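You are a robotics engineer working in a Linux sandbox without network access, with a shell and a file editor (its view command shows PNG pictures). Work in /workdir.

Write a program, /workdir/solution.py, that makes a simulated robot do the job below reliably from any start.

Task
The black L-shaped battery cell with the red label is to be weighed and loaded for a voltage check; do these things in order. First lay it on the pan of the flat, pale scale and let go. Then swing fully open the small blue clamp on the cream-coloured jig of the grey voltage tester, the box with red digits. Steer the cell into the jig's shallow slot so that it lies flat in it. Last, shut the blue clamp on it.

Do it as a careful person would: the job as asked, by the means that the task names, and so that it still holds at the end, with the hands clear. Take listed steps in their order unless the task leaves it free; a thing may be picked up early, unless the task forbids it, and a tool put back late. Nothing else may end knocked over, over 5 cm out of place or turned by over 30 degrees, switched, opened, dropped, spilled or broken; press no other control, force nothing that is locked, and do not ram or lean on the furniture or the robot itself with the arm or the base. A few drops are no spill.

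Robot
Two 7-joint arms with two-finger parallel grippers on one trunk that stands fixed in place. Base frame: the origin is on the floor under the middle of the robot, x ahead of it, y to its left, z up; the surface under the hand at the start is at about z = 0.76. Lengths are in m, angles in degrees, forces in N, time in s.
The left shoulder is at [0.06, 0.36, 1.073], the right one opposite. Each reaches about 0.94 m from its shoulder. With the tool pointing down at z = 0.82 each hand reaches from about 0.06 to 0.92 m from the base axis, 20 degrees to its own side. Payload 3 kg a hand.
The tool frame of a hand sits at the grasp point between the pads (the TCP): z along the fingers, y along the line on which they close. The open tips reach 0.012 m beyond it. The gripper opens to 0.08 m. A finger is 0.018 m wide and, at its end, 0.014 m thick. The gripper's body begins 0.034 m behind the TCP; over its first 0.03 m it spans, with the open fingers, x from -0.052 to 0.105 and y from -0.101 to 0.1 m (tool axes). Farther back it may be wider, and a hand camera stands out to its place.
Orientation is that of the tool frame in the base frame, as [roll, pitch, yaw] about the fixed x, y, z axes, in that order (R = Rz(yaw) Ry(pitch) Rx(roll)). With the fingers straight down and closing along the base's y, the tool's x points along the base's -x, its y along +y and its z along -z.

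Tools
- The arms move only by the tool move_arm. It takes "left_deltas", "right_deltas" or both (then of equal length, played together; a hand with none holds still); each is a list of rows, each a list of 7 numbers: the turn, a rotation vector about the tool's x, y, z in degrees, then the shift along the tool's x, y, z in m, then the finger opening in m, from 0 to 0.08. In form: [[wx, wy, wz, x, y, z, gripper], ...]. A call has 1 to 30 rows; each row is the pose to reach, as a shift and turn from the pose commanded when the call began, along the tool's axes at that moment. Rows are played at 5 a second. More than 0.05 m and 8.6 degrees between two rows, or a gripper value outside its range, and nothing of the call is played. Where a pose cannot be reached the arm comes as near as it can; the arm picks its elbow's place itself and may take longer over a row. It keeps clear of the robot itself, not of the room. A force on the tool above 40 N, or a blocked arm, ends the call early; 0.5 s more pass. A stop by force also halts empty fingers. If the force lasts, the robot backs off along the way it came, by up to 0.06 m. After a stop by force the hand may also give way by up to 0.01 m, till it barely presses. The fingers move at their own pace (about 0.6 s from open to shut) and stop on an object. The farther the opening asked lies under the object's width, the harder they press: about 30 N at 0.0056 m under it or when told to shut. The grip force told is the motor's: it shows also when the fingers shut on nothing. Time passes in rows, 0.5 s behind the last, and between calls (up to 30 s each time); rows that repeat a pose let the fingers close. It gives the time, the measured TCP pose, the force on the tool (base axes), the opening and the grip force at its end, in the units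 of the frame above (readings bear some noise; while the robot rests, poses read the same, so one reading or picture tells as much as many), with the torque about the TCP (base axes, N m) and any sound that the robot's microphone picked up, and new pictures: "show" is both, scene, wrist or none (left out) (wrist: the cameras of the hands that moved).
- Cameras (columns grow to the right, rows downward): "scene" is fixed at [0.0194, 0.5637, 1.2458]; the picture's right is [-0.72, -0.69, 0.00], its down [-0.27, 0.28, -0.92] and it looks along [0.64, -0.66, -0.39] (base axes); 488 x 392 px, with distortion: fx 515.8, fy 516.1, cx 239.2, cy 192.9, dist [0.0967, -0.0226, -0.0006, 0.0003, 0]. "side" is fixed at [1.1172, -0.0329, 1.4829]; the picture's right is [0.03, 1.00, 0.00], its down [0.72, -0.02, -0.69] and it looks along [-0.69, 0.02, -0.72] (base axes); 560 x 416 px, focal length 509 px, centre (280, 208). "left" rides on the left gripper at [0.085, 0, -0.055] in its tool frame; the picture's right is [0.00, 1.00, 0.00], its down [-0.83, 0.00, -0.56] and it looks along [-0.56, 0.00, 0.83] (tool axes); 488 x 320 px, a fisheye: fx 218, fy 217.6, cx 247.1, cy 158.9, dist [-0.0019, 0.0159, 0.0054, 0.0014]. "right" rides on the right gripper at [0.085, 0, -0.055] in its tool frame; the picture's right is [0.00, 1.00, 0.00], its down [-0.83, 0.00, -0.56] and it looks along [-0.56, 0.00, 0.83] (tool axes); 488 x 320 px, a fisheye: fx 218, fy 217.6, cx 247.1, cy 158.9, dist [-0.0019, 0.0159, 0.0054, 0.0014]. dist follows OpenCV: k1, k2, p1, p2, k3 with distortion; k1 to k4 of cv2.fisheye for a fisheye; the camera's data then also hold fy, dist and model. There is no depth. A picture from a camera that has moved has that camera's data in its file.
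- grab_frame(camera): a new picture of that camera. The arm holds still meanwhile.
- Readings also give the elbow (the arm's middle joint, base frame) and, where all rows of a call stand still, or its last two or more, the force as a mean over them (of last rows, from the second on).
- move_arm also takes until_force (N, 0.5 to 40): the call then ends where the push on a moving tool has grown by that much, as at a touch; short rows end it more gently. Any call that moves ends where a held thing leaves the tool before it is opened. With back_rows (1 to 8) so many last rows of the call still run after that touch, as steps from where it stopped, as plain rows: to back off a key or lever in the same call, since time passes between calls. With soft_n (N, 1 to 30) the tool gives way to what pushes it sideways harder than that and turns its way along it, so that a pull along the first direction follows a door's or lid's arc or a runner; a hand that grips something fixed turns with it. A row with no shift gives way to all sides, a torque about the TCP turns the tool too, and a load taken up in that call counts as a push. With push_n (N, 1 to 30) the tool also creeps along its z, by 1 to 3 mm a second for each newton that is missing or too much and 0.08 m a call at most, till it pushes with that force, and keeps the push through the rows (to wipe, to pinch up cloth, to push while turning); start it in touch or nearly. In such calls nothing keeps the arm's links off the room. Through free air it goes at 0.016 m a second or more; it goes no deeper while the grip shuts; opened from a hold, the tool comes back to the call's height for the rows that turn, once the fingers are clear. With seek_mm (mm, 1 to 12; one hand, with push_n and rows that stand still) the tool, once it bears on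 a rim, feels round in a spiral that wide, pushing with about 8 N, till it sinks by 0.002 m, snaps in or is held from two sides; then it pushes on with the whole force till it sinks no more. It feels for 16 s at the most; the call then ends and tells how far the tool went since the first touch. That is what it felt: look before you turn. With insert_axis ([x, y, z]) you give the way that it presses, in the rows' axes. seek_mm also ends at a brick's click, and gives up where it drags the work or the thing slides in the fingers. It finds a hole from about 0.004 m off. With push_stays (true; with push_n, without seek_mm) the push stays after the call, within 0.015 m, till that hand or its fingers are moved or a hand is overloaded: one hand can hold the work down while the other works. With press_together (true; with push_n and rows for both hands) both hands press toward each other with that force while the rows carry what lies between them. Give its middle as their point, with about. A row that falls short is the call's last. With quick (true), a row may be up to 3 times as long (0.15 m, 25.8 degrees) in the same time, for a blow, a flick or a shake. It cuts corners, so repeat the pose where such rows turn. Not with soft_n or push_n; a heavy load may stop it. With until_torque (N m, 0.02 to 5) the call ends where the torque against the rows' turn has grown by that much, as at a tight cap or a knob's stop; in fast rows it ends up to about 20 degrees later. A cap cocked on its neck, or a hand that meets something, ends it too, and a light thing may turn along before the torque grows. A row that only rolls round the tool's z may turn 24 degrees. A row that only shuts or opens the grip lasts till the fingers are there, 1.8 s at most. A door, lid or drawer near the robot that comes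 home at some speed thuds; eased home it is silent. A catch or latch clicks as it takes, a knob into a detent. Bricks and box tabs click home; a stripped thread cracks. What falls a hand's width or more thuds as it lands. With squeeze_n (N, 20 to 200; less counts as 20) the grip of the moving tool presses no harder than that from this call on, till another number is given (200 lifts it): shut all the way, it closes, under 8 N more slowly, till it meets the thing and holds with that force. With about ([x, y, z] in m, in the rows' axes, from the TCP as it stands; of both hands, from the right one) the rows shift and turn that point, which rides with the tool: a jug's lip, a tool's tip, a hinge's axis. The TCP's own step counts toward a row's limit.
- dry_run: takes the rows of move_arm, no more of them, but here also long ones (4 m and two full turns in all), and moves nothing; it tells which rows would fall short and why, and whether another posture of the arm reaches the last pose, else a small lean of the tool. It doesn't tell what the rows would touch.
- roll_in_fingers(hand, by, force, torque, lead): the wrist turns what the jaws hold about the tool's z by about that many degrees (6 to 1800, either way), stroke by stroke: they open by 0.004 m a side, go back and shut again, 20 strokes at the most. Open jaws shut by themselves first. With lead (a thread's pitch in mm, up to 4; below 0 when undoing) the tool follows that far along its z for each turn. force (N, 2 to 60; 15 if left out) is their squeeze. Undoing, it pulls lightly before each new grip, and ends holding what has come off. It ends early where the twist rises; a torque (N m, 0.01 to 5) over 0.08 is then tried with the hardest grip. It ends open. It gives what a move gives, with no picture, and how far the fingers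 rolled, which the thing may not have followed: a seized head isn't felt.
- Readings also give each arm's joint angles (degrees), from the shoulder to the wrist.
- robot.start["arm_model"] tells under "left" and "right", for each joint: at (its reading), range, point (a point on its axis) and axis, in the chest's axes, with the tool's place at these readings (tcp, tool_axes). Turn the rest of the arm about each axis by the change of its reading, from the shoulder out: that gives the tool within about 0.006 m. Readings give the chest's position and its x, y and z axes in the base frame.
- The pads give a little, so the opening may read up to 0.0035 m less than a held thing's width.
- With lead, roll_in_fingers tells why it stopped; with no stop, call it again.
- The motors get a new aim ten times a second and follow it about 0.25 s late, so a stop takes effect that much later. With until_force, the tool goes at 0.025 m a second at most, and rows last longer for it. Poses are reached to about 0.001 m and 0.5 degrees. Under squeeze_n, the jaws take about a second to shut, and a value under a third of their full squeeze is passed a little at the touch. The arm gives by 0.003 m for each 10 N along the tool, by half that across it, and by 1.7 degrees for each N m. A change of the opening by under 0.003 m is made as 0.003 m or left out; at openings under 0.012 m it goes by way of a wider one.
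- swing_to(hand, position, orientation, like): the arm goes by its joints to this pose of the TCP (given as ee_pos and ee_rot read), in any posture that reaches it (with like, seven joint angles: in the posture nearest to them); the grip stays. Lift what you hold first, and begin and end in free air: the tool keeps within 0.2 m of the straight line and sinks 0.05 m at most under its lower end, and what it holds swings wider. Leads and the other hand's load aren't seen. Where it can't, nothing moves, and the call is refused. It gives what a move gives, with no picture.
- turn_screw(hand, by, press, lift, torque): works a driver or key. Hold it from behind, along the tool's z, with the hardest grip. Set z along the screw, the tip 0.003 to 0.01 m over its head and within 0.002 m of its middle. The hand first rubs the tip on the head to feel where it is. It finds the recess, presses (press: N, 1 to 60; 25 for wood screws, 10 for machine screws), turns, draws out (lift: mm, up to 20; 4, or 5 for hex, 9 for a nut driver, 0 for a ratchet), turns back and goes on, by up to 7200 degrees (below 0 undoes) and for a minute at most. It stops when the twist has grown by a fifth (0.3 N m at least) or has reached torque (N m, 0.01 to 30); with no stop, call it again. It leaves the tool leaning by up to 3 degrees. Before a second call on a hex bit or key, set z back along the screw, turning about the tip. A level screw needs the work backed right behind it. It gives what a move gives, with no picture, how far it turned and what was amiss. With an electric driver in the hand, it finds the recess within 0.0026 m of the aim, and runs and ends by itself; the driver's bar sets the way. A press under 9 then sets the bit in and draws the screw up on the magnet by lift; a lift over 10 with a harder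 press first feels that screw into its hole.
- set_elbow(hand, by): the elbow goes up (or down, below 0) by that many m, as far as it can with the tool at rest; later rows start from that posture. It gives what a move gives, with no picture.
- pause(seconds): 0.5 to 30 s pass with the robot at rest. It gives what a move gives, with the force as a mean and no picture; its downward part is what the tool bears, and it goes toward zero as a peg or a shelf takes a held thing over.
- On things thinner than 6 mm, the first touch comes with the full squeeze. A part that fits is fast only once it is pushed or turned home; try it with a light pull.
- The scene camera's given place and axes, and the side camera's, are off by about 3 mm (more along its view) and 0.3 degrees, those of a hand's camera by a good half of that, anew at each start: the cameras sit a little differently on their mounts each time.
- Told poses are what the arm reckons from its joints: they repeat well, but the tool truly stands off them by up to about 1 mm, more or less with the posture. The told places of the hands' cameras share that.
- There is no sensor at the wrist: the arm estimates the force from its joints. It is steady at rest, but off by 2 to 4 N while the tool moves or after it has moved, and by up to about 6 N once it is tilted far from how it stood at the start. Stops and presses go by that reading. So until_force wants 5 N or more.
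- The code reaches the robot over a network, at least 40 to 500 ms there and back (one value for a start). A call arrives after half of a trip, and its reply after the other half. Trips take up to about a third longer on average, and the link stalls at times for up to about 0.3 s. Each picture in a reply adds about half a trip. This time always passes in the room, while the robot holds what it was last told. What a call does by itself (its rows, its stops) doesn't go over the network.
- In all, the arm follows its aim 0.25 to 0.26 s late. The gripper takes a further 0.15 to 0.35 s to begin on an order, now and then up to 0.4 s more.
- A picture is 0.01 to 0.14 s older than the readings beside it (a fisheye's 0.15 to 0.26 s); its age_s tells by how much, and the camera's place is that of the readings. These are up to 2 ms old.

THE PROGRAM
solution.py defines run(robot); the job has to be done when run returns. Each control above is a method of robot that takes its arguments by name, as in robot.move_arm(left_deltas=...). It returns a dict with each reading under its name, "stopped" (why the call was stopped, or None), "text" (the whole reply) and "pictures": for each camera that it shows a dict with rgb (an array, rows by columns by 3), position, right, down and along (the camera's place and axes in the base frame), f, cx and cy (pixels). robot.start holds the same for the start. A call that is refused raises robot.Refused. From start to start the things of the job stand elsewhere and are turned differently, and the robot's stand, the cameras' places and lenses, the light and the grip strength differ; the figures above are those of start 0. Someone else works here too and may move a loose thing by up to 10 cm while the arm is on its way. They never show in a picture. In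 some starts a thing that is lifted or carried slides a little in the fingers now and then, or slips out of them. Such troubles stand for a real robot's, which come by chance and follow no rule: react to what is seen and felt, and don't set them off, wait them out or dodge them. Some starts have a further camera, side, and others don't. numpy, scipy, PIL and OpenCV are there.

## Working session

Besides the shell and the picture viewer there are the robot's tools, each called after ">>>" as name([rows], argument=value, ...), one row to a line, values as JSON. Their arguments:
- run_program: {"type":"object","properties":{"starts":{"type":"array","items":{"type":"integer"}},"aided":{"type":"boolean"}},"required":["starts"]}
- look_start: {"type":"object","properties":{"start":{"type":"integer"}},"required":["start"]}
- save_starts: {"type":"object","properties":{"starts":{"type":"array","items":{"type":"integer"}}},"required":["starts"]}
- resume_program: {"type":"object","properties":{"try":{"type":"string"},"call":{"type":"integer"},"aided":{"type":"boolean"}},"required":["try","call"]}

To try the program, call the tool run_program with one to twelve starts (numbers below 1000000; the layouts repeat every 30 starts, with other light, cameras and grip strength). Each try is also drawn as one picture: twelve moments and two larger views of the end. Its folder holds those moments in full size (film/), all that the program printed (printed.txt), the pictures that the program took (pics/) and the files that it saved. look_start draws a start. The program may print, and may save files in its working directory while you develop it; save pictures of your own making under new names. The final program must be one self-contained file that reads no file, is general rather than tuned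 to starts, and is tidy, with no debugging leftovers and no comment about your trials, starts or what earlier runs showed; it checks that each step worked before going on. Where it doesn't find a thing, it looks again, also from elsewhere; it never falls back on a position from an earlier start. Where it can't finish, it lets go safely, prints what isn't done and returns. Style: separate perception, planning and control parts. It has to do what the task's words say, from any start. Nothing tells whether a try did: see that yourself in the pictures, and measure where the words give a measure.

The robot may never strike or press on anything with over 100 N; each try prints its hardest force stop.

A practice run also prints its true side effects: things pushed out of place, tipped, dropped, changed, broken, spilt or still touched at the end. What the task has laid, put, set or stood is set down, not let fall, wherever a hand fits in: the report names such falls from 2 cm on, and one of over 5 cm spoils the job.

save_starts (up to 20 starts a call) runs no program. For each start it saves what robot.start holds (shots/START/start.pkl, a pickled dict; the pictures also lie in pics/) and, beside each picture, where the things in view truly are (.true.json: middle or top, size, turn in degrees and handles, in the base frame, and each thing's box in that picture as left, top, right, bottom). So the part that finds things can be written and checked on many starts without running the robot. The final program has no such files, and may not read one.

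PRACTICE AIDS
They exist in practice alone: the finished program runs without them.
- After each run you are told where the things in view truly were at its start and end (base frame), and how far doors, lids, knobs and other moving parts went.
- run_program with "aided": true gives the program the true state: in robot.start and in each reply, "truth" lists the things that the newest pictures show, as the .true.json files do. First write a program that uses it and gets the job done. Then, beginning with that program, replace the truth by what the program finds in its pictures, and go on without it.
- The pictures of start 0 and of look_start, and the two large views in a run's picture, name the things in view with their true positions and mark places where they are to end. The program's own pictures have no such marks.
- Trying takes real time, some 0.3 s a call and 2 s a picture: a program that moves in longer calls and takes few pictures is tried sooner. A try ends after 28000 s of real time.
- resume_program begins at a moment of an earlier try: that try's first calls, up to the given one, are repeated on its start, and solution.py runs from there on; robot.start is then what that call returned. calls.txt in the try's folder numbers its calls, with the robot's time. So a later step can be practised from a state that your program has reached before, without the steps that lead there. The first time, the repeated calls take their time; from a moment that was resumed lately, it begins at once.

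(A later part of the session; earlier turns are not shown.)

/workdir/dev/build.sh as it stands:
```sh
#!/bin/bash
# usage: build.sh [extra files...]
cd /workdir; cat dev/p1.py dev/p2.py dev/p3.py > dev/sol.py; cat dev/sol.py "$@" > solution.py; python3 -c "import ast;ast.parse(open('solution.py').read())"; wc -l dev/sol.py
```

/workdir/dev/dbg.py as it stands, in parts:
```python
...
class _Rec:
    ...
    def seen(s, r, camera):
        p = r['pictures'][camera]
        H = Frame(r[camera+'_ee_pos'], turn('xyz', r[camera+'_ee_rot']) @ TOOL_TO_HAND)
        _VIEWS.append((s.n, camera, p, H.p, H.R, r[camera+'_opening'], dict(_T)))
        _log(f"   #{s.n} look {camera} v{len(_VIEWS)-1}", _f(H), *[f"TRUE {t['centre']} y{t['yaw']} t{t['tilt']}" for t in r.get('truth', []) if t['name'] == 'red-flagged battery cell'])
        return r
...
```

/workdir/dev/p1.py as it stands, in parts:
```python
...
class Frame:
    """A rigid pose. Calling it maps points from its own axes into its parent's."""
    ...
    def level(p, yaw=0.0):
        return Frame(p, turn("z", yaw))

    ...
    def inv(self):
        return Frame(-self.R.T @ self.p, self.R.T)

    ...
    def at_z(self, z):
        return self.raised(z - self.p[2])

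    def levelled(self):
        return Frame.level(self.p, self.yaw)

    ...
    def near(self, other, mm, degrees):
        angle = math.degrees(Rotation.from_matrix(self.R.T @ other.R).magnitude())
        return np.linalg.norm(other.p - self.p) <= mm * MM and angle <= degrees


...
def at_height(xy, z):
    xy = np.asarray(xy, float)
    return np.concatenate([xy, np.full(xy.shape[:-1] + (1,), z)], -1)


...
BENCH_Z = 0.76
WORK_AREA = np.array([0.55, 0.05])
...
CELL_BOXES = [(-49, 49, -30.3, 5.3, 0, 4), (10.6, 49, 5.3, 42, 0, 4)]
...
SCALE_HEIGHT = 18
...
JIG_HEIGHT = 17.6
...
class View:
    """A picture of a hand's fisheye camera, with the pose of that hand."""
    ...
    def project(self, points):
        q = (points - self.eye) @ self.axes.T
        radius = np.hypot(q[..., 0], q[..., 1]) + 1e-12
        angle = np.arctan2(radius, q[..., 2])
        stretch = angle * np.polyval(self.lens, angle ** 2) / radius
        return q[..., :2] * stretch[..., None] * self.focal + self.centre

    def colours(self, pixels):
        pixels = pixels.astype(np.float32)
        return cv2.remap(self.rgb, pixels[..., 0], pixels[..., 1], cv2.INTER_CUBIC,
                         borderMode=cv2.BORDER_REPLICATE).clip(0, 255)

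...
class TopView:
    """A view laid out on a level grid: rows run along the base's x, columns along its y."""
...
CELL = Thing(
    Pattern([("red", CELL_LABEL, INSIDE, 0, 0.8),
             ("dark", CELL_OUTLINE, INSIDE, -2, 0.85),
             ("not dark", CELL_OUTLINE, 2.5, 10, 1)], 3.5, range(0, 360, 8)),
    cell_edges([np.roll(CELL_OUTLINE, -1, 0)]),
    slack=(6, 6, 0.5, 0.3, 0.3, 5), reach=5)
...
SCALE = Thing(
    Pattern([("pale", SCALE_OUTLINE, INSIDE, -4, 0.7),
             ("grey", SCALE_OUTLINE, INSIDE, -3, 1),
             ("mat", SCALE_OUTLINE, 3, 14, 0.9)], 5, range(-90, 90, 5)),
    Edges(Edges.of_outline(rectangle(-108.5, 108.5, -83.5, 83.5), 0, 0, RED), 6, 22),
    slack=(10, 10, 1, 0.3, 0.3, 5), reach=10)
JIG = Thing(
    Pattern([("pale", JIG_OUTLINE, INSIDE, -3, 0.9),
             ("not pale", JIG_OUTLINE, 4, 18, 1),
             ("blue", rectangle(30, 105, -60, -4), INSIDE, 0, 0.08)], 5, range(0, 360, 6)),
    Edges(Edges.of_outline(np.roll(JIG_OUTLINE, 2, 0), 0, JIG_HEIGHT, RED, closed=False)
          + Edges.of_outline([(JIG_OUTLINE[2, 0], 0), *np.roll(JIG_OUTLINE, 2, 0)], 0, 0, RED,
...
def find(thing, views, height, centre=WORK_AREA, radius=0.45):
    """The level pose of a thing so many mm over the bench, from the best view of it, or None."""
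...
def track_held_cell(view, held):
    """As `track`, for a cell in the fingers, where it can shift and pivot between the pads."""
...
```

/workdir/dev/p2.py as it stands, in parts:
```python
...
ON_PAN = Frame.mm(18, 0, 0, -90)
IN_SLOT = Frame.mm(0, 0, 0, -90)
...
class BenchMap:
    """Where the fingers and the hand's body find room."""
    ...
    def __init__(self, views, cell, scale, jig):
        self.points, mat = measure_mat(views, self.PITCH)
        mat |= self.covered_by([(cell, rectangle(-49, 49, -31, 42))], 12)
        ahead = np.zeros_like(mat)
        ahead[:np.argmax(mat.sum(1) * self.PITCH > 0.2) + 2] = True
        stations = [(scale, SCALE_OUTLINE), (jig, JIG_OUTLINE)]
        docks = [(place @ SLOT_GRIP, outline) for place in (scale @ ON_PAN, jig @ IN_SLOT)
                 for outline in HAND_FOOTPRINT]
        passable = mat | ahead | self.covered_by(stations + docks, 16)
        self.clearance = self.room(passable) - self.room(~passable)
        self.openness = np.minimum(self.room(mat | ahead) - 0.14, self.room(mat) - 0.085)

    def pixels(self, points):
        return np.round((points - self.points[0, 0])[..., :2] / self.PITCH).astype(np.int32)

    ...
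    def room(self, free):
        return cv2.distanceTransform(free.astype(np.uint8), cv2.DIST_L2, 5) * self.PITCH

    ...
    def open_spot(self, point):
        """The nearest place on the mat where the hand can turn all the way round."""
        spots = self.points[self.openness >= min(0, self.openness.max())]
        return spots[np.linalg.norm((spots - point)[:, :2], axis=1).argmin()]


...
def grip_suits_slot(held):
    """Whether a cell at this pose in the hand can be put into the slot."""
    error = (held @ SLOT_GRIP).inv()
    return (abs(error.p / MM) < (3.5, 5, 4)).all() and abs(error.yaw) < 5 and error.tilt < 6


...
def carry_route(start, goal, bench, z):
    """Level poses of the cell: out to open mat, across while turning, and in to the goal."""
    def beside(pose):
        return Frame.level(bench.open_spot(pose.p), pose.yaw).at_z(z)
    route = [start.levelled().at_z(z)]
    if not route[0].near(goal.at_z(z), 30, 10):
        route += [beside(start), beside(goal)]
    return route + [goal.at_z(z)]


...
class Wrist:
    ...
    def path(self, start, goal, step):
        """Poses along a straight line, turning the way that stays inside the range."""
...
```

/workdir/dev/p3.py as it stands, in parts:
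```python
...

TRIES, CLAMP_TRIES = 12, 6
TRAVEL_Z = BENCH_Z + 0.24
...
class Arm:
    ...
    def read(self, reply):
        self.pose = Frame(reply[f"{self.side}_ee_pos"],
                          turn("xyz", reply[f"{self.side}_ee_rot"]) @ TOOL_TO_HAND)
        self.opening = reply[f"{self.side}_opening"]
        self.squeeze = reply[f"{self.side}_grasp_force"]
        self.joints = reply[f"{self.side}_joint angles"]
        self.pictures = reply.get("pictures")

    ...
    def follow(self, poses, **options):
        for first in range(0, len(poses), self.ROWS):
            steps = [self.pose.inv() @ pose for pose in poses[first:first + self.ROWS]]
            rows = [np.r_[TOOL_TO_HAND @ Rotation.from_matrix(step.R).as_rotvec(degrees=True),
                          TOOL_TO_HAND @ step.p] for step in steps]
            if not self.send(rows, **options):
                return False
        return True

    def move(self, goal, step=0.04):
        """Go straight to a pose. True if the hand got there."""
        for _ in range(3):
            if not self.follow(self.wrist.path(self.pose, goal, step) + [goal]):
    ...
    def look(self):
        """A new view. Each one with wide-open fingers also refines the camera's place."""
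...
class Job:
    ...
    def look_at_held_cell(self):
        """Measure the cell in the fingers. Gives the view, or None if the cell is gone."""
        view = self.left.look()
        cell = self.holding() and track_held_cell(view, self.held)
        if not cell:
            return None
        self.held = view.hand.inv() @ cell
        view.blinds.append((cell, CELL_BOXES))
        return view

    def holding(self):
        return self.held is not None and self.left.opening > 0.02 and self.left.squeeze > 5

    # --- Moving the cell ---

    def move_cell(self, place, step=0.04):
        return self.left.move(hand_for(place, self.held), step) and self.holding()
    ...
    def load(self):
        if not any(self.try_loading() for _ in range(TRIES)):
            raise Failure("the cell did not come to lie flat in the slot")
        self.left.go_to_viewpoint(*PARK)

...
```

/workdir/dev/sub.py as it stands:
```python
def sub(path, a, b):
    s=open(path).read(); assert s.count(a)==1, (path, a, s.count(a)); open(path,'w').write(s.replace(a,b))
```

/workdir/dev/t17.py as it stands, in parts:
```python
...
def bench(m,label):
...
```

View /workdir/dev/rect.png

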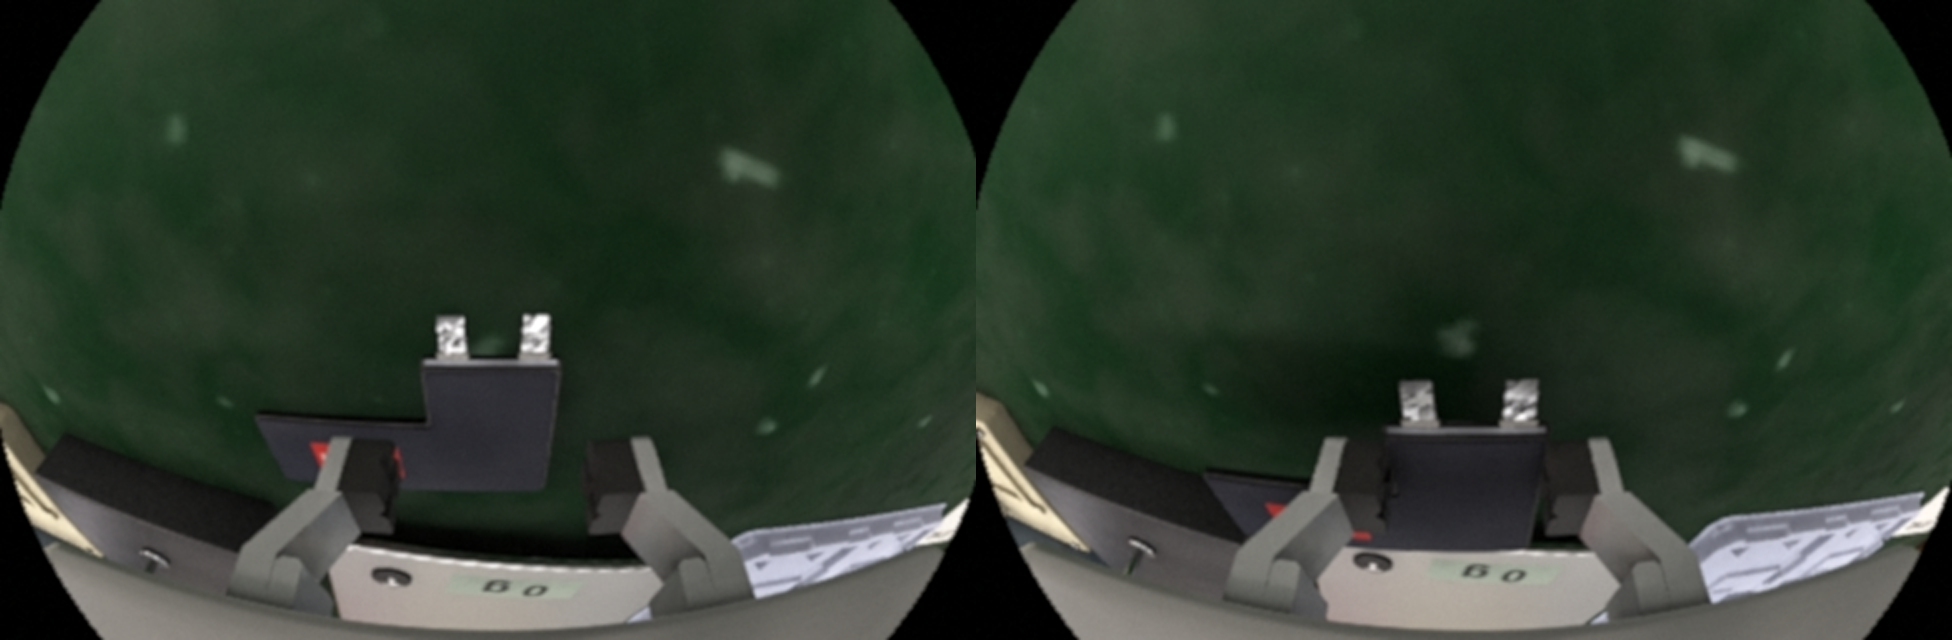

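```bash
cd /workdir; python3 - <<'EOF'
import sys; sys.path.insert(0,'dev')
from sub import sub
sub('dev/p3.py', '''        """Measure the cell in the fingers. Gives the view, or None if the cell is gone."""
        view = self.left.look()
        cell = self.holding() and track_held_cell(view, self.held)
        if not cell:
            return None
        self.held = view.hand.inv() @ cell
        view.blinds.append((cell, CELL_BOXES))
        return view
''', '''        """Measure the cell in the fingers. Gives the view, or None if the cell is gone.

        In any grip but the slot's the fingers may hide it; their own readings must do then.
        """
        view = self.left.look()
        if not self.holding():
            return None
        cell = track_held_cell(view, self.held)
        if cell:
            self.held = view.hand.inv() @ cell
        elif grip_suits_slot(self.held):
            return None
        view.blinds.append((view.hand @ self.held, CELL_BOXES))
        return view
''')
sub('dev/p3.py', '''            return True
        return self.give_back()

    def give_back''', '''            return True
        self.grip_failures[index] += 0.4
        return self.give_back()

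    def give_back''')
sub('dev/p3.py', "TRIES, CLAMP_TRIES = 12, 6", "TRIES, CLAMP_TRIES = 20, 6")
sub('dev/p2.py', "np.minimum(self.room(mat | ahead) - 0.14,", "np.minimum(self.room(passable) - 0.14,")
EOF
dev/build.sh dev/dbg.py
cat > dev/t38.py <<'EOF'
import sys, pickle, glob, json, numpy as np, cv2
exec(open('/workdir/dev/p1.py').read()); exec(open('/workdir/dev/p2.py').read())
np.set_printoptions(precision=3, suppress=True, linewidth=200)
ims=[]
for d in sys.argv[1:]:
    V = pickle.load(open(d+'/views.pkl','rb'))[:4]
    views=[View(p, Frame(Hp,HR), op) for n, c, p, Hp, HR, op, T in V]
    scale, jig = find(SCALE, views, SCALE_HEIGHT), find(JIG, views, JIG_HEIGHT); cell=find(CELL, views, 0)
    b=BenchMap(views, cell, scale, jig)
    top=TopView(views[2], at_height(WORK_AREA, BENCH_Z), 0.6, b.PITCH)
    im=views[2].colours(views[2].project(top.points))*top.seen[...,None]
    top0=TopView(views[0], at_height(WORK_AREA, BENCH_Z), 0.6, b.PITCH)
    im0=views[0].colours(views[0].project(top.points))*top0.seen[...,None]
    im=np.where((top.points[...,1:2]>0)&(top.seen[...,None]>0), im, im0)
    im[b.clearance<0]*=(1,0.5,0.5); im[b.openness>=0]+=(0,0,110)
    im=im.clip(0,255).astype(np.uint8)
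    for pt in (scale@ON_PAN, jig@IN_SLOT, cell):
        s=b.open_spot(pt.p); print(d[5:], s, round(float(np.hypot(s[0]-0.06,s[1]-0.36)),3))
        r,c=b.pixels(s); cv2.circle(im,(int(c),int(r)),2,(255,255,0),-1)
    ims.append(cv2.resize(im[40:240,20:280][::-1,::-1], None, fx=2.4, fy=2.4))
cv2.imwrite('dev/rect.png', np.hstack(ims)[..., ::-1])
EOF
python3 dev/t38.py runs/016_start35 runs/016_start32 runs/016_start34
python3 - <<'EOF'
import json,glob,numpy as np
out=[]
for f in glob.glob('/workdir/shots/*/pics/*side*.true.json')+glob.glob('/workdir/shots/*/*scene*.true.json')+glob.glob('/workdir/shots/*/pics/*scene*.true.json'):
    T=json.load(open(f)); T=T if isinstance(T,list) else T.get('things',T)
    for t in T:
        if isinstance(t,dict) and t.get('name')=='red-flagged battery cell':
            c=t.get('centre') or t.get('middle'); out.append((round(float(np.hypot(c[0]-.06,c[1]-.36)),3), c[0], c[1], int(f.split('/')[3])%30))
print(sorted(set(out))[:8], len(set(o[3] for o in out)))
EOF
```

```text
1134 dev/sol.py
016_start35 [0.41  0.226 0.76 ] 0.375
016_start35 [ 0.414 -0.13   0.76 ] 0.604
016_start35 [ 0.302 -0.006  0.76 ] 0.439
016_start32 [0.562 0.274 0.76 ] 0.509
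016_start32 [ 0.562 -0.082  0.76 ] 0.669
016_start32 [ 0.454 -0.11   0.76 ] 0.613
016_start34 [0.51 0.17 0.76] 0.488
016_start34 [ 0.51  -0.178  0.76 ] 0.701
016_start34 [ 0.474 -0.106  0.76 ] 0.623
[(0.283, 0.321, 0.251, 29), (0.375, 0.379, 0.162, 12), (0.385, 0.435, 0.275, 11), (0.392, 0.438, 0.258, 18), (0.399, 0.431, 0.212, 13), (0.415, 0.432, 0.176, 20), (0.435, 0.402, 0.091, 21), (0.439, 0.306, -0.003, 5)] 30
```

View /workdir/dev/rect.png

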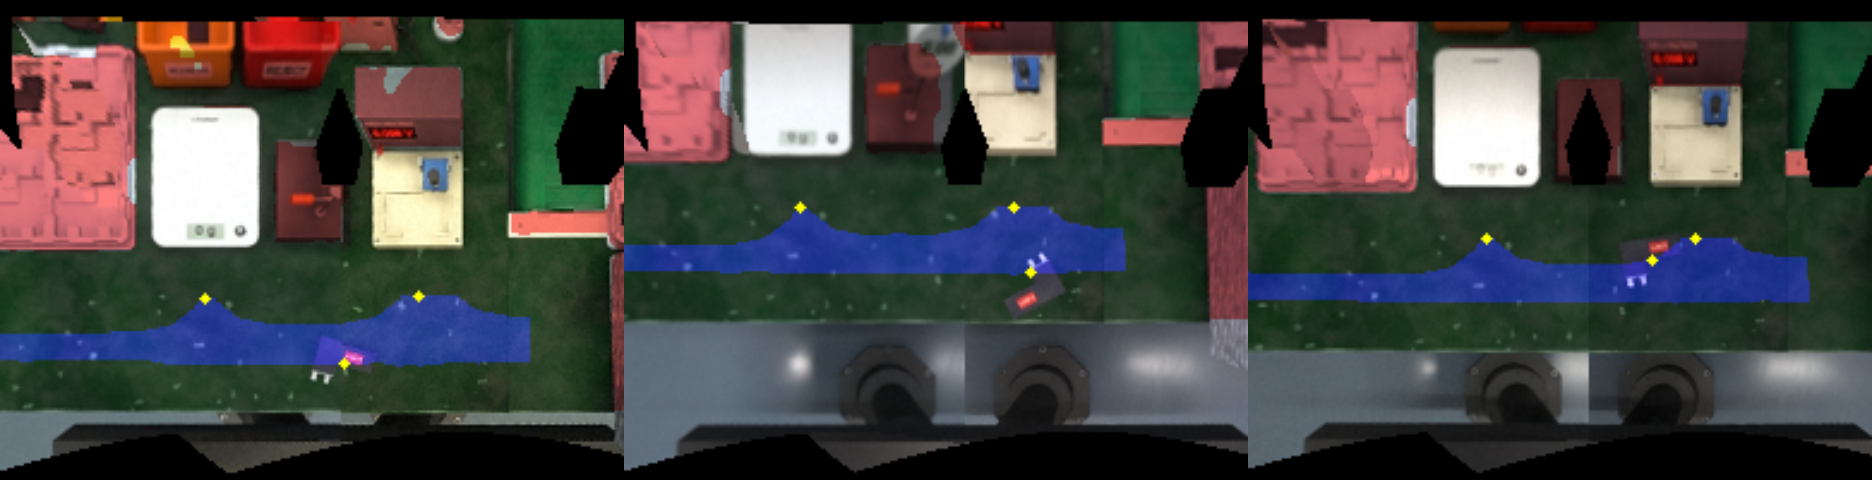

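```bash
cd /workdir; python3 - <<'EOF'
import sys; sys.path.insert(0,'dev')
from sub import sub
sub('dev/p2.py', '''    """Level poses of the cell: out to open mat, across while turning, and in to the goal."""
    def beside(pose):
        return Frame.level(bench.open_spot(pose.p), pose.yaw).at_z(z)
    route = [start.levelled().at_z(z)]
    if not route[0].near(goal.at_z(z), 30, 10):
        route += [beside(start), beside(goal)]
    return route + [goal.at_z(z)]
''', '''    """Level poses of the cell: out to open mat, turning there, along it, and in to the goal."""
    route = [start.levelled()]
    if not route[0].at_z(z).near(goal.at_z(z), 30, 10):
        first, last = bench.open_spot(start.p), bench.open_spot(goal.p)
        stages = np.linspace(first, last, 2 + int(np.linalg.norm(last - first) / 0.1))
        route.append(Frame.level(first, start.yaw))
        route += [Frame.level(bench.open_spot(point), goal.yaw) for point in stages[1:]]
    return [pose.at_z(z) for pose in route + [goal]]
''')
EOF
dev/build.sh dev/dbg.py
```

```text
1135 dev/sol.py
```

>>> run_program(starts=[59,89,119,48,53,63,65])

```text
start 59: the program ran to its end; ended at 279 s after 148 calls; force stops 0; side effects: none; picture: runs/017_start59/film.png
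truly, at the start (base frame, m): red-flagged battery cell middle [0.321, 0.251, 0.762], turned -155.0 degrees; small steel-top scale pan top [0.668, 0.275, 0.778], turned -90.0 degrees; blue tester clamp middle [0.648, -0.111, 0.796], turned to -0.0 degrees (shut 0.0, open 62.0); tester jig top [0.6, -0.08, 0.778], turned -90.0 degrees; gauge zero key middle [0.569, 0.1, 0.921], slid to -0.0 (shut 0.0, open 0.002); orange gauge lifter middle [0.588, 0.125, 0.828], slid to -0.0 (shut 0.0, open 0.02); small steel-top scale tare button middle [0.564, 0.22, 0.779], slid to -0.0 (shut 0.0, open 0.002); thickness gauge middle [0.625, 0.1, 0.855], turned -90.0 degrees; small steel-top scale middle [0.65, 0.275, 0.769], turned -90.0 degrees; battery cell middle [0.474, -0.473, 0.862], turned -89.0 degrees; battery cell middle [0.375, -0.475, 0.862], turned -88.0 degrees; cell tabs middle [0.512, -0.503, 0.863], turned to 17.4 degrees (shut 0.0, open 20.0); cell tabs middle [0.413, -0.505, 0.863], turned to 17.4 degrees (shut 0.0, open 20.0); cell tabs middle [0.309, 0.204, 0.762], turned to -0.0 degrees (shut 0.0, open 20.0); cell tabs middle [0.314, -0.507, 0.863], turned to 17.4 degrees (shut 0.0, open 20.0); cell tray middle [0.376, -0.537, 0.861], turned -89.0 degrees
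truly, at the end (base frame, m): red-flagged battery cell middle [0.601, -0.08, 0.78], turned -89.0 degrees; small steel-top scale pan top [0.668, 0.275, 0.778], turned -90.0 degrees; blue tester clamp middle [0.648, -0.111, 0.796], turned to 0.8 degrees (shut 0.0, open 62.0); tester jig top [0.6, -0.08, 0.778], turned -90.0 degrees; battery cell middle [0.375, -0.475, 0.862], turned -88.0 degrees; cell tabs middle [0.413, -0.505, 0.863], turned to 17.4 degrees (shut 0.0, open 20.0); cell tabs middle [0.314, -0.507, 0.863], turned to 17.4 degrees (shut 0.0, open 20.0); cell tray middle [0.376, -0.537, 0.861], turned -89.0 degrees; battery cell middle [0.474, -0.473, 0.862], turned -89.0 degrees; cell tray middle [0.376, -0.537, 0.852], turned -89.0 degrees; battery cell middle [0.277, -0.477, 0.862], turned -88.0 degrees; cell tray middle [0.376, -0.537, 0.842], turned -89.0 degrees; cell tabs middle [0.512, -0.503, 0.863], turned to 17.4 degrees (shut 0.0, open 20.0); cell tray middle [0.376, -0.537, 0.833], turned -89.0 degrees; cell tray middle [0.376, -0.537, 0.823], turned -89.0 degrees; cell tray middle [0.376, -0.537, 0.814], turned -89.0 degrees
truly, parts that move: blue tester clamp turns from 0 (shut) to 62 (open) degrees: -0 at the start, -0 to 62 on the way, 0.8 at the end; gauge zero key slides from 0 (shut) to 2 (open) mm: -0 at the start, -0 to -0 on the way, -0 at the end; orange gauge lifter slides from 0 (shut) to 20 (open) mm: -0 at the start, -0 to -0 on the way, -0 at the end; small steel-top scale tare button slides from 0 (shut) to 2 (open) mm: -0 at the start, -0 to -0 on the way, -0 at the end; cell tabs turns from 0 (shut) to 20 (open) degrees: 17.4 at the start, 17.4 to 17.4 on the way, 17.4 at the end; cell tabs turns from 0 (shut) to 20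 (open) degrees: 17.4 at the start, 17.4 to 17.4 on the way, 17.4 at the end; cell tabs turns from 0 (shut) to 20 (open) degrees: -0 at the start, -0 to -0 on the way, -0 at the end; cell tabs turns from 0 (shut) to 20 (open) degrees: 17.4 at the start, 17.4 to 17.4 on the way, 17.4 at the end
Done: find the cell, the scale and the jig
Done: lay the cell on the scale
Done: open the clamp
Done: lay the cell in the slot
Done: shut the clamp on the cell

start 89: the program ran to its end; ended at 289 s after 148 calls; force stops 0; side effects: none; picture: runs/017_start89/film.png
truly, at the start (base frame, m): red-flagged battery cell middle [0.321, 0.251, 0.762], turned -155.0 degrees; small steel-top scale pan top [0.668, 0.275, 0.778], turned -90.0 degrees; blue tester clamp middle [0.648, -0.111, 0.796], turned to -0.0 degrees (shut 0.0, open 62.0); tester jig top [0.6, -0.08, 0.778], turned -90.0 degrees; gauge zero key middle [0.57, 0.1, 0.921], slid to -0.0 (shut 0.0, open 0.002); orange gauge lifter middle [0.588, 0.125, 0.828], slid to -0.0 (shut 0.0, open 0.02); small steel-top scale tare button middle [0.564, 0.22, 0.779], slid to -0.0 (shut 0.0, open 0.002); thickness gauge middle [0.625, 0.1, 0.855], turned -90.0 degrees; battery cell middle [0.474, -0.473, 0.862], turned -89.0 degrees; cell tabs middle [0.512, -0.503, 0.863], turned to 17.4 degrees (shut 0.0, open 20.0); small steel-top scale middle [0.65, 0.275, 0.769], turned -90.0 degrees; cell tabs middle [0.413, -0.505, 0.863], turned to 17.4 degrees (shut 0.0, open 20.0); battery cell middle [0.375, -0.475, 0.862], turned -88.0 degrees; cell tabs middle [0.309, 0.204, 0.762], turned to -0.0 degrees (shut 0.0, open 20.0); tester power switch middle [0.687, -0.028, 0.801], turned to 22.0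 degrees (shut -22.0, open 22.0); cell tray middle [0.376, -0.537, 0.861], turned -89.0 degrees
truly, at the end (base frame, m): red-flagged battery cell middle [0.6, -0.079, 0.78], turned -90.0 degrees; small steel-top scale pan top [0.668, 0.275, 0.778], turned -90.0 degrees; blue tester clamp middle [0.648, -0.111, 0.796], turned to 0.8 degrees (shut 0.0, open 62.0); tester jig top [0.6, -0.08, 0.778], turned -90.0 degrees; battery cell middle [0.375, -0.475, 0.862], turned -88.0 degrees; cell tabs middle [0.413, -0.505, 0.863], turned to 17.4 degrees (shut 0.0, open 20.0); cell tabs middle [0.314, -0.507, 0.863], turned to 17.4 degrees (shut 0.0, open 20.0); cell tray middle [0.376, -0.537, 0.861], turned -89.0 degrees; battery cell middle [0.474, -0.473, 0.862], turned -89.0 degrees; cell tray middle [0.376, -0.537, 0.852], turned -89.0 degrees; battery cell middle [0.276, -0.478, 0.862], turned -89.0 degrees; cell tray middle [0.376, -0.537, 0.842], turned -89.0 degrees; cell tabs middle [0.512, -0.503, 0.863], turned to 17.4 degrees (shut 0.0, open 20.0); cell tray middle [0.376, -0.537, 0.833], turned -89.0 degrees; cell tray middle [0.376, -0.537, 0.823], turned -89.0 degrees; cell tray middle [0.376, -0.537, 0.814], turned -89.0 degrees
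truly, parts that move: blue tester clamp turns from 0 (shut) to 62 (open) degrees: -0 at the start, -0 to 62 on the way, 0.8 at the end; gauge zero key slides from 0 (shut) to 2 (open) mm: -0 at the start, -0 to -0 on the way, -0 at the end; orange gauge lifter slides from 0 (shut) to 20 (open) mm: -0 at the start, -0 to -0 on the way, -0 at the end; small steel-top scale tare button slides from 0 (shut) to 2 (open) mm: -0 at the start, -0 to -0 on the way, -0 at the end; cell tabs turns from 0 (shut) to 20 (open) degrees: 17.4 at the start, 17.4 to 17.4 on the way, 17.4 at the end; cell tabs turns from 0 (shut) to 20 (open) degrees: 17.4 at the start, 17.4 to 17.4 on the way, 17.4 at the end; cell tabs turns from 0 (shut) to 20 (open) degrees: -0 at the start, -0 to -0 on the way, -0 at the end; tester power switch turns from -22 (shut) to 22 (open) degrees: 22 at the start, 22 to 22 on the way, 22 at the end
Done: find the cell, the scale and the jig
Done: lay the cell on the scale
Done: open the clamp
Done: lay the cell in the slot
Done: shut the clamp on the cell

start 119: the program ran to its end; ended at 290 s after 152 calls; force stops 0; side effects: none; picture: runs/017_start119/film.png
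truly, at the start (base frame, m): red-flagged battery cell middle [0.321, 0.251, 0.762], turned -155.0 degrees; small steel-top scale pan top [0.668, 0.275, 0.778], turned -90.0 degrees; blue tester clamp middle [0.648, -0.111, 0.796], turned to -0.0 degrees (shut 0.0, open 62.0); tester jig top [0.6, -0.08, 0.778], turned -90.0 degrees; gauge zero key middle [0.57, 0.1, 0.921], slid to -0.0 (shut 0.0, open 0.002); orange gauge lifter middle [0.588, 0.125, 0.828], slid to -0.0 (shut 0.0, open 0.02); tester power switch middle [0.687, -0.028, 0.801], turned to 22.0 degrees (shut -22.0, open 22.0); small steel-top scale middle [0.65, 0.275, 0.769], turned -90.0 degrees; small steel-top scale tare button middle [0.564, 0.22, 0.779], slid to -0.0 (shut 0.0, open 0.002); thickness gauge middle [0.625, 0.1, 0.855], turned -90.0 degrees; battery cell middle [0.474, -0.473, 0.862], turned -89.0 degrees; red air valve middle [0.894, -0.13, 0.953], turned to 0.0 degrees (shut 0.0, open 90.0); cell tabs middle [0.512, -0.503, 0.863], turned to 17.4 degrees (shut 0.0, open 20.0); battery cell middle [0.375, -0.475, 0.862], turned -88.0 degrees; recheck bin middle [0.9, 0.3, 0.79], turned -90.0 degrees; cell tabs middle [0.413, -0.505, 0.863], turned to 17.4 degrees (shut 0.0, open 20.0)
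truly, at the end (base frame, m): red-flagged battery cell middle [0.6, -0.08, 0.78], turned -90.0 degrees; small steel-top scale pan top [0.668, 0.275, 0.778], turned -90.0 degrees; blue tester clamp middle [0.648, -0.111, 0.796], turned to 0.8 degrees (shut 0.0, open 62.0); tester jig top [0.6, -0.08, 0.778], turned -90.0 degrees; battery cell middle [0.375, -0.475, 0.862], turned -88.0 degrees; cell tabs middle [0.413, -0.505, 0.863], turned to 17.4 degrees (shut 0.0, open 20.0); cell tabs middle [0.314, -0.507, 0.863], turned to 17.4 degrees (shut 0.0, open 20.0); cell tray middle [0.376, -0.537, 0.861], turned -89.0 degrees; battery cell middle [0.474, -0.473, 0.862], turned -89.0 degrees; cell tray middle [0.376, -0.537, 0.852], turned -89.0 degrees; battery cell middle [0.276, -0.478, 0.862], turned -89.0 degrees; cell tray middle [0.376, -0.537, 0.842], turned -89.0 degrees; cell tabs middle [0.512, -0.503, 0.863], turned to 17.4 degrees (shut 0.0, open 20.0); cell tray middle [0.376, -0.537, 0.833], turned -89.0 degrees; cell tray middle [0.376, -0.537, 0.823], turned -89.0 degrees; cell tray middle [0.376, -0.537, 0.814], turned -89.0 degrees
truly, parts that move: blue tester clamp turns from 0 (shut) to 62 (open) degrees: -0 at the start, -0 to 62 on the way, 0.8 at the end; gauge zero key slides from 0 (shut) to 2 (open) mm: -0 at the start, -0 to -0 on the way, -0 at the end; orange gauge lifter slides from 0 (shut) to 20 (open) mm: -0 at the start, -0 to -0 on the way, -0 at the end; tester power switch turns from -22 (shut) to 22 (open) degrees: 22 at the start, 22 to 22 on the way, 22 at the end; small steel-top scale tare button slides from 0 (shut) to 2 (open) mm: -0 at the start, -0 to -0 on the way, -0 at the end; red air valve turns from 0 (shut)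 to 90 (open) degrees: 0 at the start, 0 to 0 on the way, 0 at the end; cell tabs turns from 0 (shut) to 20 (open) degrees: 17.4 at the start, 17.4 to 17.4 on the way, 17.4 at the end; cell tabs turns from 0 (shut) to 20 (open) degrees: 17.4 at the start, 17.4 to 17.4 on the way, 17.4 at the end
Done: find the cell, the scale and the jig
Done: lay the cell on the scale
Done: open the clamp
Done: lay the cell in the slot
Done: shut the clamp on the cell

start 48: the program ran to its end; ended at 276 s after 145 calls; force stops 0; side effects: none; picture: runs/017_start48/film.png
truly, at the start (base frame, m): red-flagged battery cell middle [0.438, 0.258, 0.762], turned -171.0 degrees; small steel-top scale pan top [0.768, 0.225, 0.778], turned -90.0 degrees; blue tester clamp middle [0.748, -0.161, 0.796], turned to -0.0 degrees (shut 0.0, open 62.0); tester jig top [0.7, -0.13, 0.778], turned -90.0 degrees; gauge zero key middle [0.669, 0.05, 0.921], slid to -0.0 (shut 0.0, open 0.002); cell tabs middle [0.414, 0.216, 0.762], turned to -0.0 degrees (shut 0.0, open 20.0); small steel-top scale tare button middle [0.664, 0.17, 0.779], slid to -0.0 (shut 0.0, open 0.002); battery cell middle [0.574, -0.523, 0.862], turned -89.0 degrees; orange gauge lifter middle [0.688, 0.075, 0.828], slid to -0.0 (shut 0.0, open 0.02); battery cell middle [0.475, -0.525, 0.862], turned -88.0 degrees; cell tabs middle [0.513, -0.555, 0.863], turned to 17.4 degrees (shut 0.0, open 20.0); cell tabs middle [0.612, -0.553, 0.863], turned to 17.4 degrees (shut 0.0, open 20.0); cell tabs middle [0.414, -0.557, 0.863], turned to 17.4 degrees (shut 0.0, open 20.0); cell tray middle [0.476, -0.587, 0.861], turned -89.0 degrees; small steel-top scale middle [0.75, 0.225, 0.769],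 turned -90.0 degrees; battery cell middle [0.377, -0.527, 0.862], turned -88.0 degrees
truly, at the end (base frame, m): red-flagged battery cell middle [0.7, -0.129, 0.78], turned -90.0 degrees; small steel-top scale pan top [0.768, 0.225, 0.778], turned -90.0 degrees; blue tester clamp middle [0.748, -0.161, 0.796], turned to 0.8 degrees (shut 0.0, open 62.0); tester jig top [0.7, -0.13, 0.778], turned -90.0 degrees; battery cell middle [0.377, -0.527, 0.862], turned -88.0 degrees; cell tabs middle [0.414, -0.557, 0.863], turned to 17.4 degrees (shut 0.0, open 20.0); battery cell middle [0.475, -0.525, 0.862], turned -88.0 degrees; cell tray middle [0.476, -0.587, 0.861], turned -89.0 degrees; cell tabs middle [0.513, -0.555, 0.863], turned to 17.4 degrees (shut 0.0, open 20.0); cell tray middle [0.476, -0.587, 0.852], turned -89.0 degrees; cell tray middle [0.476, -0.587, 0.842], turned -89.0 degrees; cell tray middle [0.476, -0.587, 0.833], turned -89.0 degrees; battery cell middle [0.574, -0.523, 0.862], turned -89.0 degrees; battery cell middle [0.38, -0.651, 0.862], turned -89.0 degrees; cell tray middle [0.476, -0.587, 0.823], turned -89.0 degrees; cell tray middle [0.476, -0.587, 0.814], turned -89.0 degrees
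truly, parts that move: blue tester clamp turns from 0 (shut) to 62 (open) degrees: -0 at the start, -0 to 62 on the way, 0.8 at the end; gauge zero key slides from 0 (shut) to 2 (open) mm: -0 at the start, -0 to -0 on the way, -0 at the end; cell tabs turns from 0 (shut) to 20 (open) degrees: -0 at the start, -0 to -0 on the way, -0 at the end; small steel-top scale tare button slides from 0 (shut) to 2 (open) mm: -0 at the start, -0 to -0 on the way, -0 at the end; orange gauge lifter slides from 0 (shut) to 20 (open) mm: -0 at the start, -0 to -0 on the way, -0 at the end; cell tabs turns from 0 (shut) to 20 (open) degrees: 17.4 at the start, 17.4 to 17.4 on the way, 17.4 at the end; cell tabs turns from 0 (shut) to 20 (open) degrees: 17.4 at the start, 17.4 to 17.4 on the way, 17.4 at the end; cell tabs turns from 0 (shut) to 20 (open) degrees: 17.4 at the start, 17.4 to 17.4 on the way, 17.4 at the end
Done: find the cell, the scale and the jig
Done: lay the cell on the scale
Done: open the clamp
Done: lay the cell in the slot
Done: shut the clamp on the cell

start 53: the program ran to its end; ended at 239 s after 107 calls; force stops 0; side effects: none; picture: runs/017_start53/film.png
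truly, at the start (base frame, m): red-flagged battery cell middle [0.338, -0.175, 0.762], turned -171.0 degrees; small steel-top scale pan top [0.668, 0.175, 0.778], turned -90.0 degrees; blue tester clamp middle [0.648, -0.211, 0.796], turned to -0.0 degrees (shut 0.0, open 62.0); tester jig top [0.6, -0.18, 0.778], turned -90.0 degrees; gauge zero key middle [0.569, 0.0, 0.921], slid to -0.0 (shut 0.0, open 0.002); battery cell middle [0.474, -0.573, 0.862], turned -89.0 degrees; cell tabs middle [0.512, -0.603, 0.863], turned to 17.4 degrees (shut 0.0, open 20.0); orange gauge lifter middle [0.588, 0.025, 0.828], slid to -0.0 (shut 0.0, open 0.02); cell tabs middle [0.413, -0.605, 0.863], turned to 17.4 degrees (shut 0.0, open 20.0); battery cell middle [0.375, -0.575, 0.862], turned -88.0 degrees; small steel-top scale tare button middle [0.564, 0.12, 0.779], slid to -0.0 (shut 0.0, open 0.002); thickness gauge middle [0.625, 0.0, 0.855], turned -90.0 degrees; battery cell middle [0.616, -0.565, 0.767], turned -88.0 degrees; cell tray middle [0.376, -0.637, 0.861], turned -89.0 degrees; cell tray middle [0.376, -0.637, 0.852], turned -89.0 degrees; cell tray middle [0.376, -0.637, 0.842], turned -89.0 degrees
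truly, at the end (base frame, m): red-flagged battery cell middle [0.6, -0.18, 0.78], turned -90.0 degrees; small steel-top scale pan top [0.668, 0.175, 0.778], turned -90.0 degrees; blue tester clamp middle [0.648, -0.211, 0.796], turned to 0.8 degrees (shut 0.0, open 62.0); tester jig top [0.6, -0.18, 0.778], turned -90.0 degrees; battery cell middle [0.375, -0.575, 0.862], turned -88.0 degrees; cell tabs middle [0.413, -0.605, 0.863], turned to 17.4 degrees (shut 0.0, open 20.0); battery cell middle [0.474, -0.573, 0.862], turned -89.0 degrees; cell tabs middle [0.314, -0.607, 0.863], turned to 17.4 degrees (shut 0.0, open 20.0); battery cell middle [0.276, -0.578, 0.862], turned -89.0 degrees; cell tray middle [0.376, -0.637, 0.861], turned -89.0 degrees; cell tray middle [0.376, -0.637, 0.852], turned -89.0 degrees; cell tabs middle [0.512, -0.603, 0.863], turned to 17.4 degrees (shut 0.0, open 20.0); cell tray middle [0.376, -0.637, 0.842], turned -89.0 degrees; cell tray middle [0.376, -0.637, 0.833], turned -89.0 degrees; cell tray middle [0.376, -0.637, 0.823], turned -89.0 degrees; cell tray middle [0.376, -0.637, 0.814], turned -89.0 degrees
truly, parts that move: blue tester clamp turns from 0 (shut) to 62 (open) degrees: -0 at the start, -0 to 62 on the way, 0.8 at the end; gauge zero key slides from 0 (shut) to 2 (open) mm: -0 at the start, -0 to -0 on the way, -0 at the end; cell tabs turns from 0 (shut) to 20 (open) degrees: 17.4 at the start, 17.4 to 17.4 on the way, 17.4 at the end; orange gauge lifter slides from 0 (shut) to 20 (open) mm: -0 at the start, -0 to -0 on the way, -0 at the end; cell tabs turns from 0 (shut) to 20 (open) degrees: 17.4 at the start, 17.4 to 17.4 on the way, 17.4 at the end; small steel-top scale tare button slides from 0 (shut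) to 2 (open) mm: -0 at the start, -0 to -0 on the way, -0 at the end; cell tabs turns from 0 (shut) to 20 (open) degrees: -0 at the start, -0.7 to -0 on the way, -0.1 at the end; tester power switch turns from -22 (shut) to 22 (open) degrees: 22 at the start, 22 to 22 on the way, 22 at the end
Done: find the cell, the scale and the jig
Done: lay the cell on the scale
Done: open the clamp
Done: lay the cell in the slot
Done: shut the clamp on the cell

start 63: the program ran to its end; ended at 276 s after 121 calls; force stops 0; side effects: none; picture: runs/017_start63/film.png
truly, at the start (base frame, m): red-flagged battery cell middle [0.533, 0.166, 0.762], turned 102.0 degrees; small steel-top scale pan top [0.718, 0.225, 0.778], turned -90.0 degrees; blue tester clamp middle [0.698, -0.161, 0.796], turned to -0.0 degrees (shut 0.0, open 62.0); tester jig top [0.65, -0.13, 0.778], turned -90.0 degrees; gauge zero key middle [0.62, 0.05, 0.921], slid to -0.0 (shut 0.0, open 0.002); battery cell middle [0.524, -0.523, 0.862], turned -89.0 degrees; cell tabs middle [0.562, -0.553, 0.863], turned to 17.4 degrees (shut 0.0, open 20.0); orange gauge lifter middle [0.638, 0.075, 0.828], slid to -0.0 (shut 0.0, open 0.02); cell tabs middle [0.463, -0.555, 0.863], turned to 17.4 degrees (shut 0.0, open 20.0); battery cell middle [0.425, -0.525, 0.862], turned -88.0 degrees; small steel-top scale tare button middle [0.614, 0.17, 0.779], slid to -0.0 (shut 0.0, open 0.002); battery cell middle [0.666, -0.515, 0.767], turned -88.0 degrees; small steel-top scale middle [0.7, 0.225, 0.769], turned -90.0 degrees; thickness gauge middle [0.675, 0.05, 0.855], turned -90.0 degrees; tester power switch middle [0.737, -0.078, 0.801], turned to 22.0 degrees (shut -22.0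, open 22.0); cell tray middle [0.426, -0.587, 0.861], turned -89.0 degrees
truly, at the end (base frame, m): red-flagged battery cell middle [0.65, -0.129, 0.78], turned -90.0 degrees; small steel-top scale pan top [0.718, 0.225, 0.778], turned -90.0 degrees; blue tester clamp middle [0.698, -0.161, 0.796], turned to 0.8 degrees (shut 0.0, open 62.0); tester jig top [0.65, -0.13, 0.778], turned -90.0 degrees; battery cell middle [0.425, -0.525, 0.862], turned -88.0 degrees; battery cell middle [0.326, -0.528, 0.862], turned -89.0 degrees; cell tabs middle [0.364, -0.557, 0.863], turned to 17.4 degrees (shut 0.0, open 20.0); cell tabs middle [0.463, -0.555, 0.863], turned to 17.4 degrees (shut 0.0, open 20.0); cell tray middle [0.426, -0.587, 0.861], turned -89.0 degrees; cell tray middle [0.426, -0.587, 0.852], turned -89.0 degrees; battery cell middle [0.524, -0.523, 0.862], turned -89.0 degrees; cell tray middle [0.426, -0.587, 0.842], turned -89.0 degrees; cell tray middle [0.426, -0.587, 0.833], turned -89.0 degrees; cell tray middle [0.426, -0.587, 0.823], turned -89.0 degrees; cell tabs middle [0.562, -0.553, 0.863], turned to 17.4 degrees (shut 0.0, open 20.0); cell tray middle [0.426, -0.587, 0.814], turned -89.0 degrees
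truly, parts that move: blue tester clamp turns from 0 (shut) to 62 (open) degrees: -0 at the start, -0 to 62 on the way, 0.8 at the end; gauge zero key slides from 0 (shut) to 2 (open) mm: -0 at the start, -0 to -0 on the way, -0 at the end; cell tabs turns from 0 (shut) to 20 (open) degrees: 17.4 at the start, 17.4 to 17.4 on the way, 17.4 at the end; orange gauge lifter slides from 0 (shut) to 20 (open) mm: -0 at the start, -0 to -0 on the way, -0 at the end; cell tabs turns from 0 (shut) to 20 (open) degrees: 17.4 at the start, 17.4 to 17.4 on the way, 17.4 at the end; small steel-top scale tare button slides from 0 (shut) to 2 (open) mm: -0 at the start, -0 to -0 on the way, -0 at the end; tester power switch turns from -22 (shut) to 22 (open) degrees: 22 at the start, 22 to 22 on the way, 22 at the end; cell tabs turns from 0 (shut) to 20 (open) degrees: -0 at the start, -0 to -0 on the way, -0 at the end
Done: find the cell, the scale and the jig
Done: lay the cell on the scale
Done: open the clamp
Done: lay the cell in the slot
Done: shut the clamp on the cell

start 65: the program ran to its end; ended at 295 s after 148 calls; force stops 0; side effects: none; picture: runs/017_start65/film.png
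truly, at the start (base frame, m): red-flagged battery cell middle [0.306, -0.003, 0.762], turned 75.0 degrees; small steel-top scale pan top [0.618, 0.225, 0.778], turned -90.0 degrees; blue tester clamp middle [0.598, -0.161, 0.796], turned to -0.0 degrees (shut 0.0, open 62.0); tester jig top [0.55, -0.13, 0.778], turned -90.0 degrees; gauge zero key middle [0.52, 0.05, 0.921], slid to -0.0 (shut 0.0, open 0.002); orange gauge lifter middle [0.538, 0.075, 0.828], slid to -0.0 (shut 0.0, open 0.02); small steel-top scale tare button middle [0.514, 0.17, 0.779], slid to -0.0 (shut 0.0, open 0.002); thickness gauge middle [0.575, 0.05, 0.855], turned -90.0 degrees; small steel-top scale middle [0.6, 0.225, 0.769], turned -90.0 degrees; red air valve middle [0.844, -0.18, 0.953], turned to 0.0 degrees (shut 0.0, open 90.0); cell tabs middle [0.462, -0.553, 0.863], turned to 17.4 degrees (shut 0.0, open 20.0); battery cell middle [0.665, -0.511, 0.767], turned -88.0 degrees; battery cell middle [0.566, -0.515, 0.767], turned -88.0 degrees; battery cell middle [0.424, -0.523, 0.862], turned -89.0 degrees; cell tabs middle [0.604, -0.544, 0.767], turned to -0.0 degrees (shut 0.0, open 20.0); cell tabs middle [0.703, -0.54, 0.767], turned to -0.0 degrees (shut 0.0, open 20.0)
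truly, at the end (base frame, m): red-flagged battery cell middle [0.551, -0.13, 0.78], turned -90.0 degrees; small steel-top scale pan top [0.618, 0.225, 0.778], turned -90.0 degrees; blue tester clamp middle [0.598, -0.161, 0.796], turned to 0.8 degrees (shut 0.0, open 62.0); tester jig top [0.55, -0.13, 0.778], turned -90.0 degrees; battery cell middle [0.424, -0.523, 0.862], turned -89.0 degrees; battery cell middle [0.325, -0.525, 0.862], turned -88.0 degrees; cell tabs middle [0.363, -0.555, 0.863], turned to 17.4 degrees (shut 0.0, open 20.0); cell tabs middle [0.462, -0.553, 0.863], turned to 17.4 degrees (shut 0.0, open 20.0); cell tray middle [0.326, -0.587, 0.861], turned -89.0 degrees; cell tabs middle [0.264, -0.557, 0.863], turned to 17.4 degrees (shut 0.0, open 20.0); cell tray middle [0.326, -0.587, 0.852], turned -89.0 degrees; cell tray middle [0.326, -0.587, 0.842], turned -89.0 degrees; battery cell middle [0.226, -0.527, 0.862], turned -89.0 degrees; cell tray middle [0.326, -0.587, 0.833], turned -89.0 degrees; cell tray middle [0.326, -0.587, 0.823], turned -89.0 degrees; battery cell middle [0.427, -0.647, 0.862], turned -89.0 degrees
truly, parts that move: blue tester clamp turns from 0 (shut) to 62 (open) degrees: -0 at the start, -0 to 62 on the way, 0.8 at the end; gauge zero key slides from 0 (shut) to 2 (open) mm: -0 at the start, -0 to -0 on the way, -0 at the end; orange gauge lifter slides from 0 (shut) to 20 (open) mm: -0 at the start, -0 to -0 on the way, -0 at the end; small steel-top scale tare button slides from 0 (shut) to 2 (open) mm: -0 at the start, -0 to -0 on the way, -0 at the end; red air valve turns from 0 (shut) to 90 (open) degrees: 0 at the start, 0 to 0 on the way, 0 at the end; cell tabs turns from 0 (shut) to 20 (open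) degrees: 17.4 at the start, 17.4 to 17.4 on the way, 17.4 at the end; cell tabs turns from 0 (shut) to 20 (open) degrees: -0 at the start, -0 to -0 on the way, -0 at the end; cell tabs turns from 0 (shut) to 20 (open) degrees: -0 at the start, -0 to -0 on the way, -0 at the end
Done: find the cell, the scale and the jig
Done: lay the cell on the scale
Done: open the clamp
Done: lay the cell in the slot
Done: shut the clamp on the cell
```

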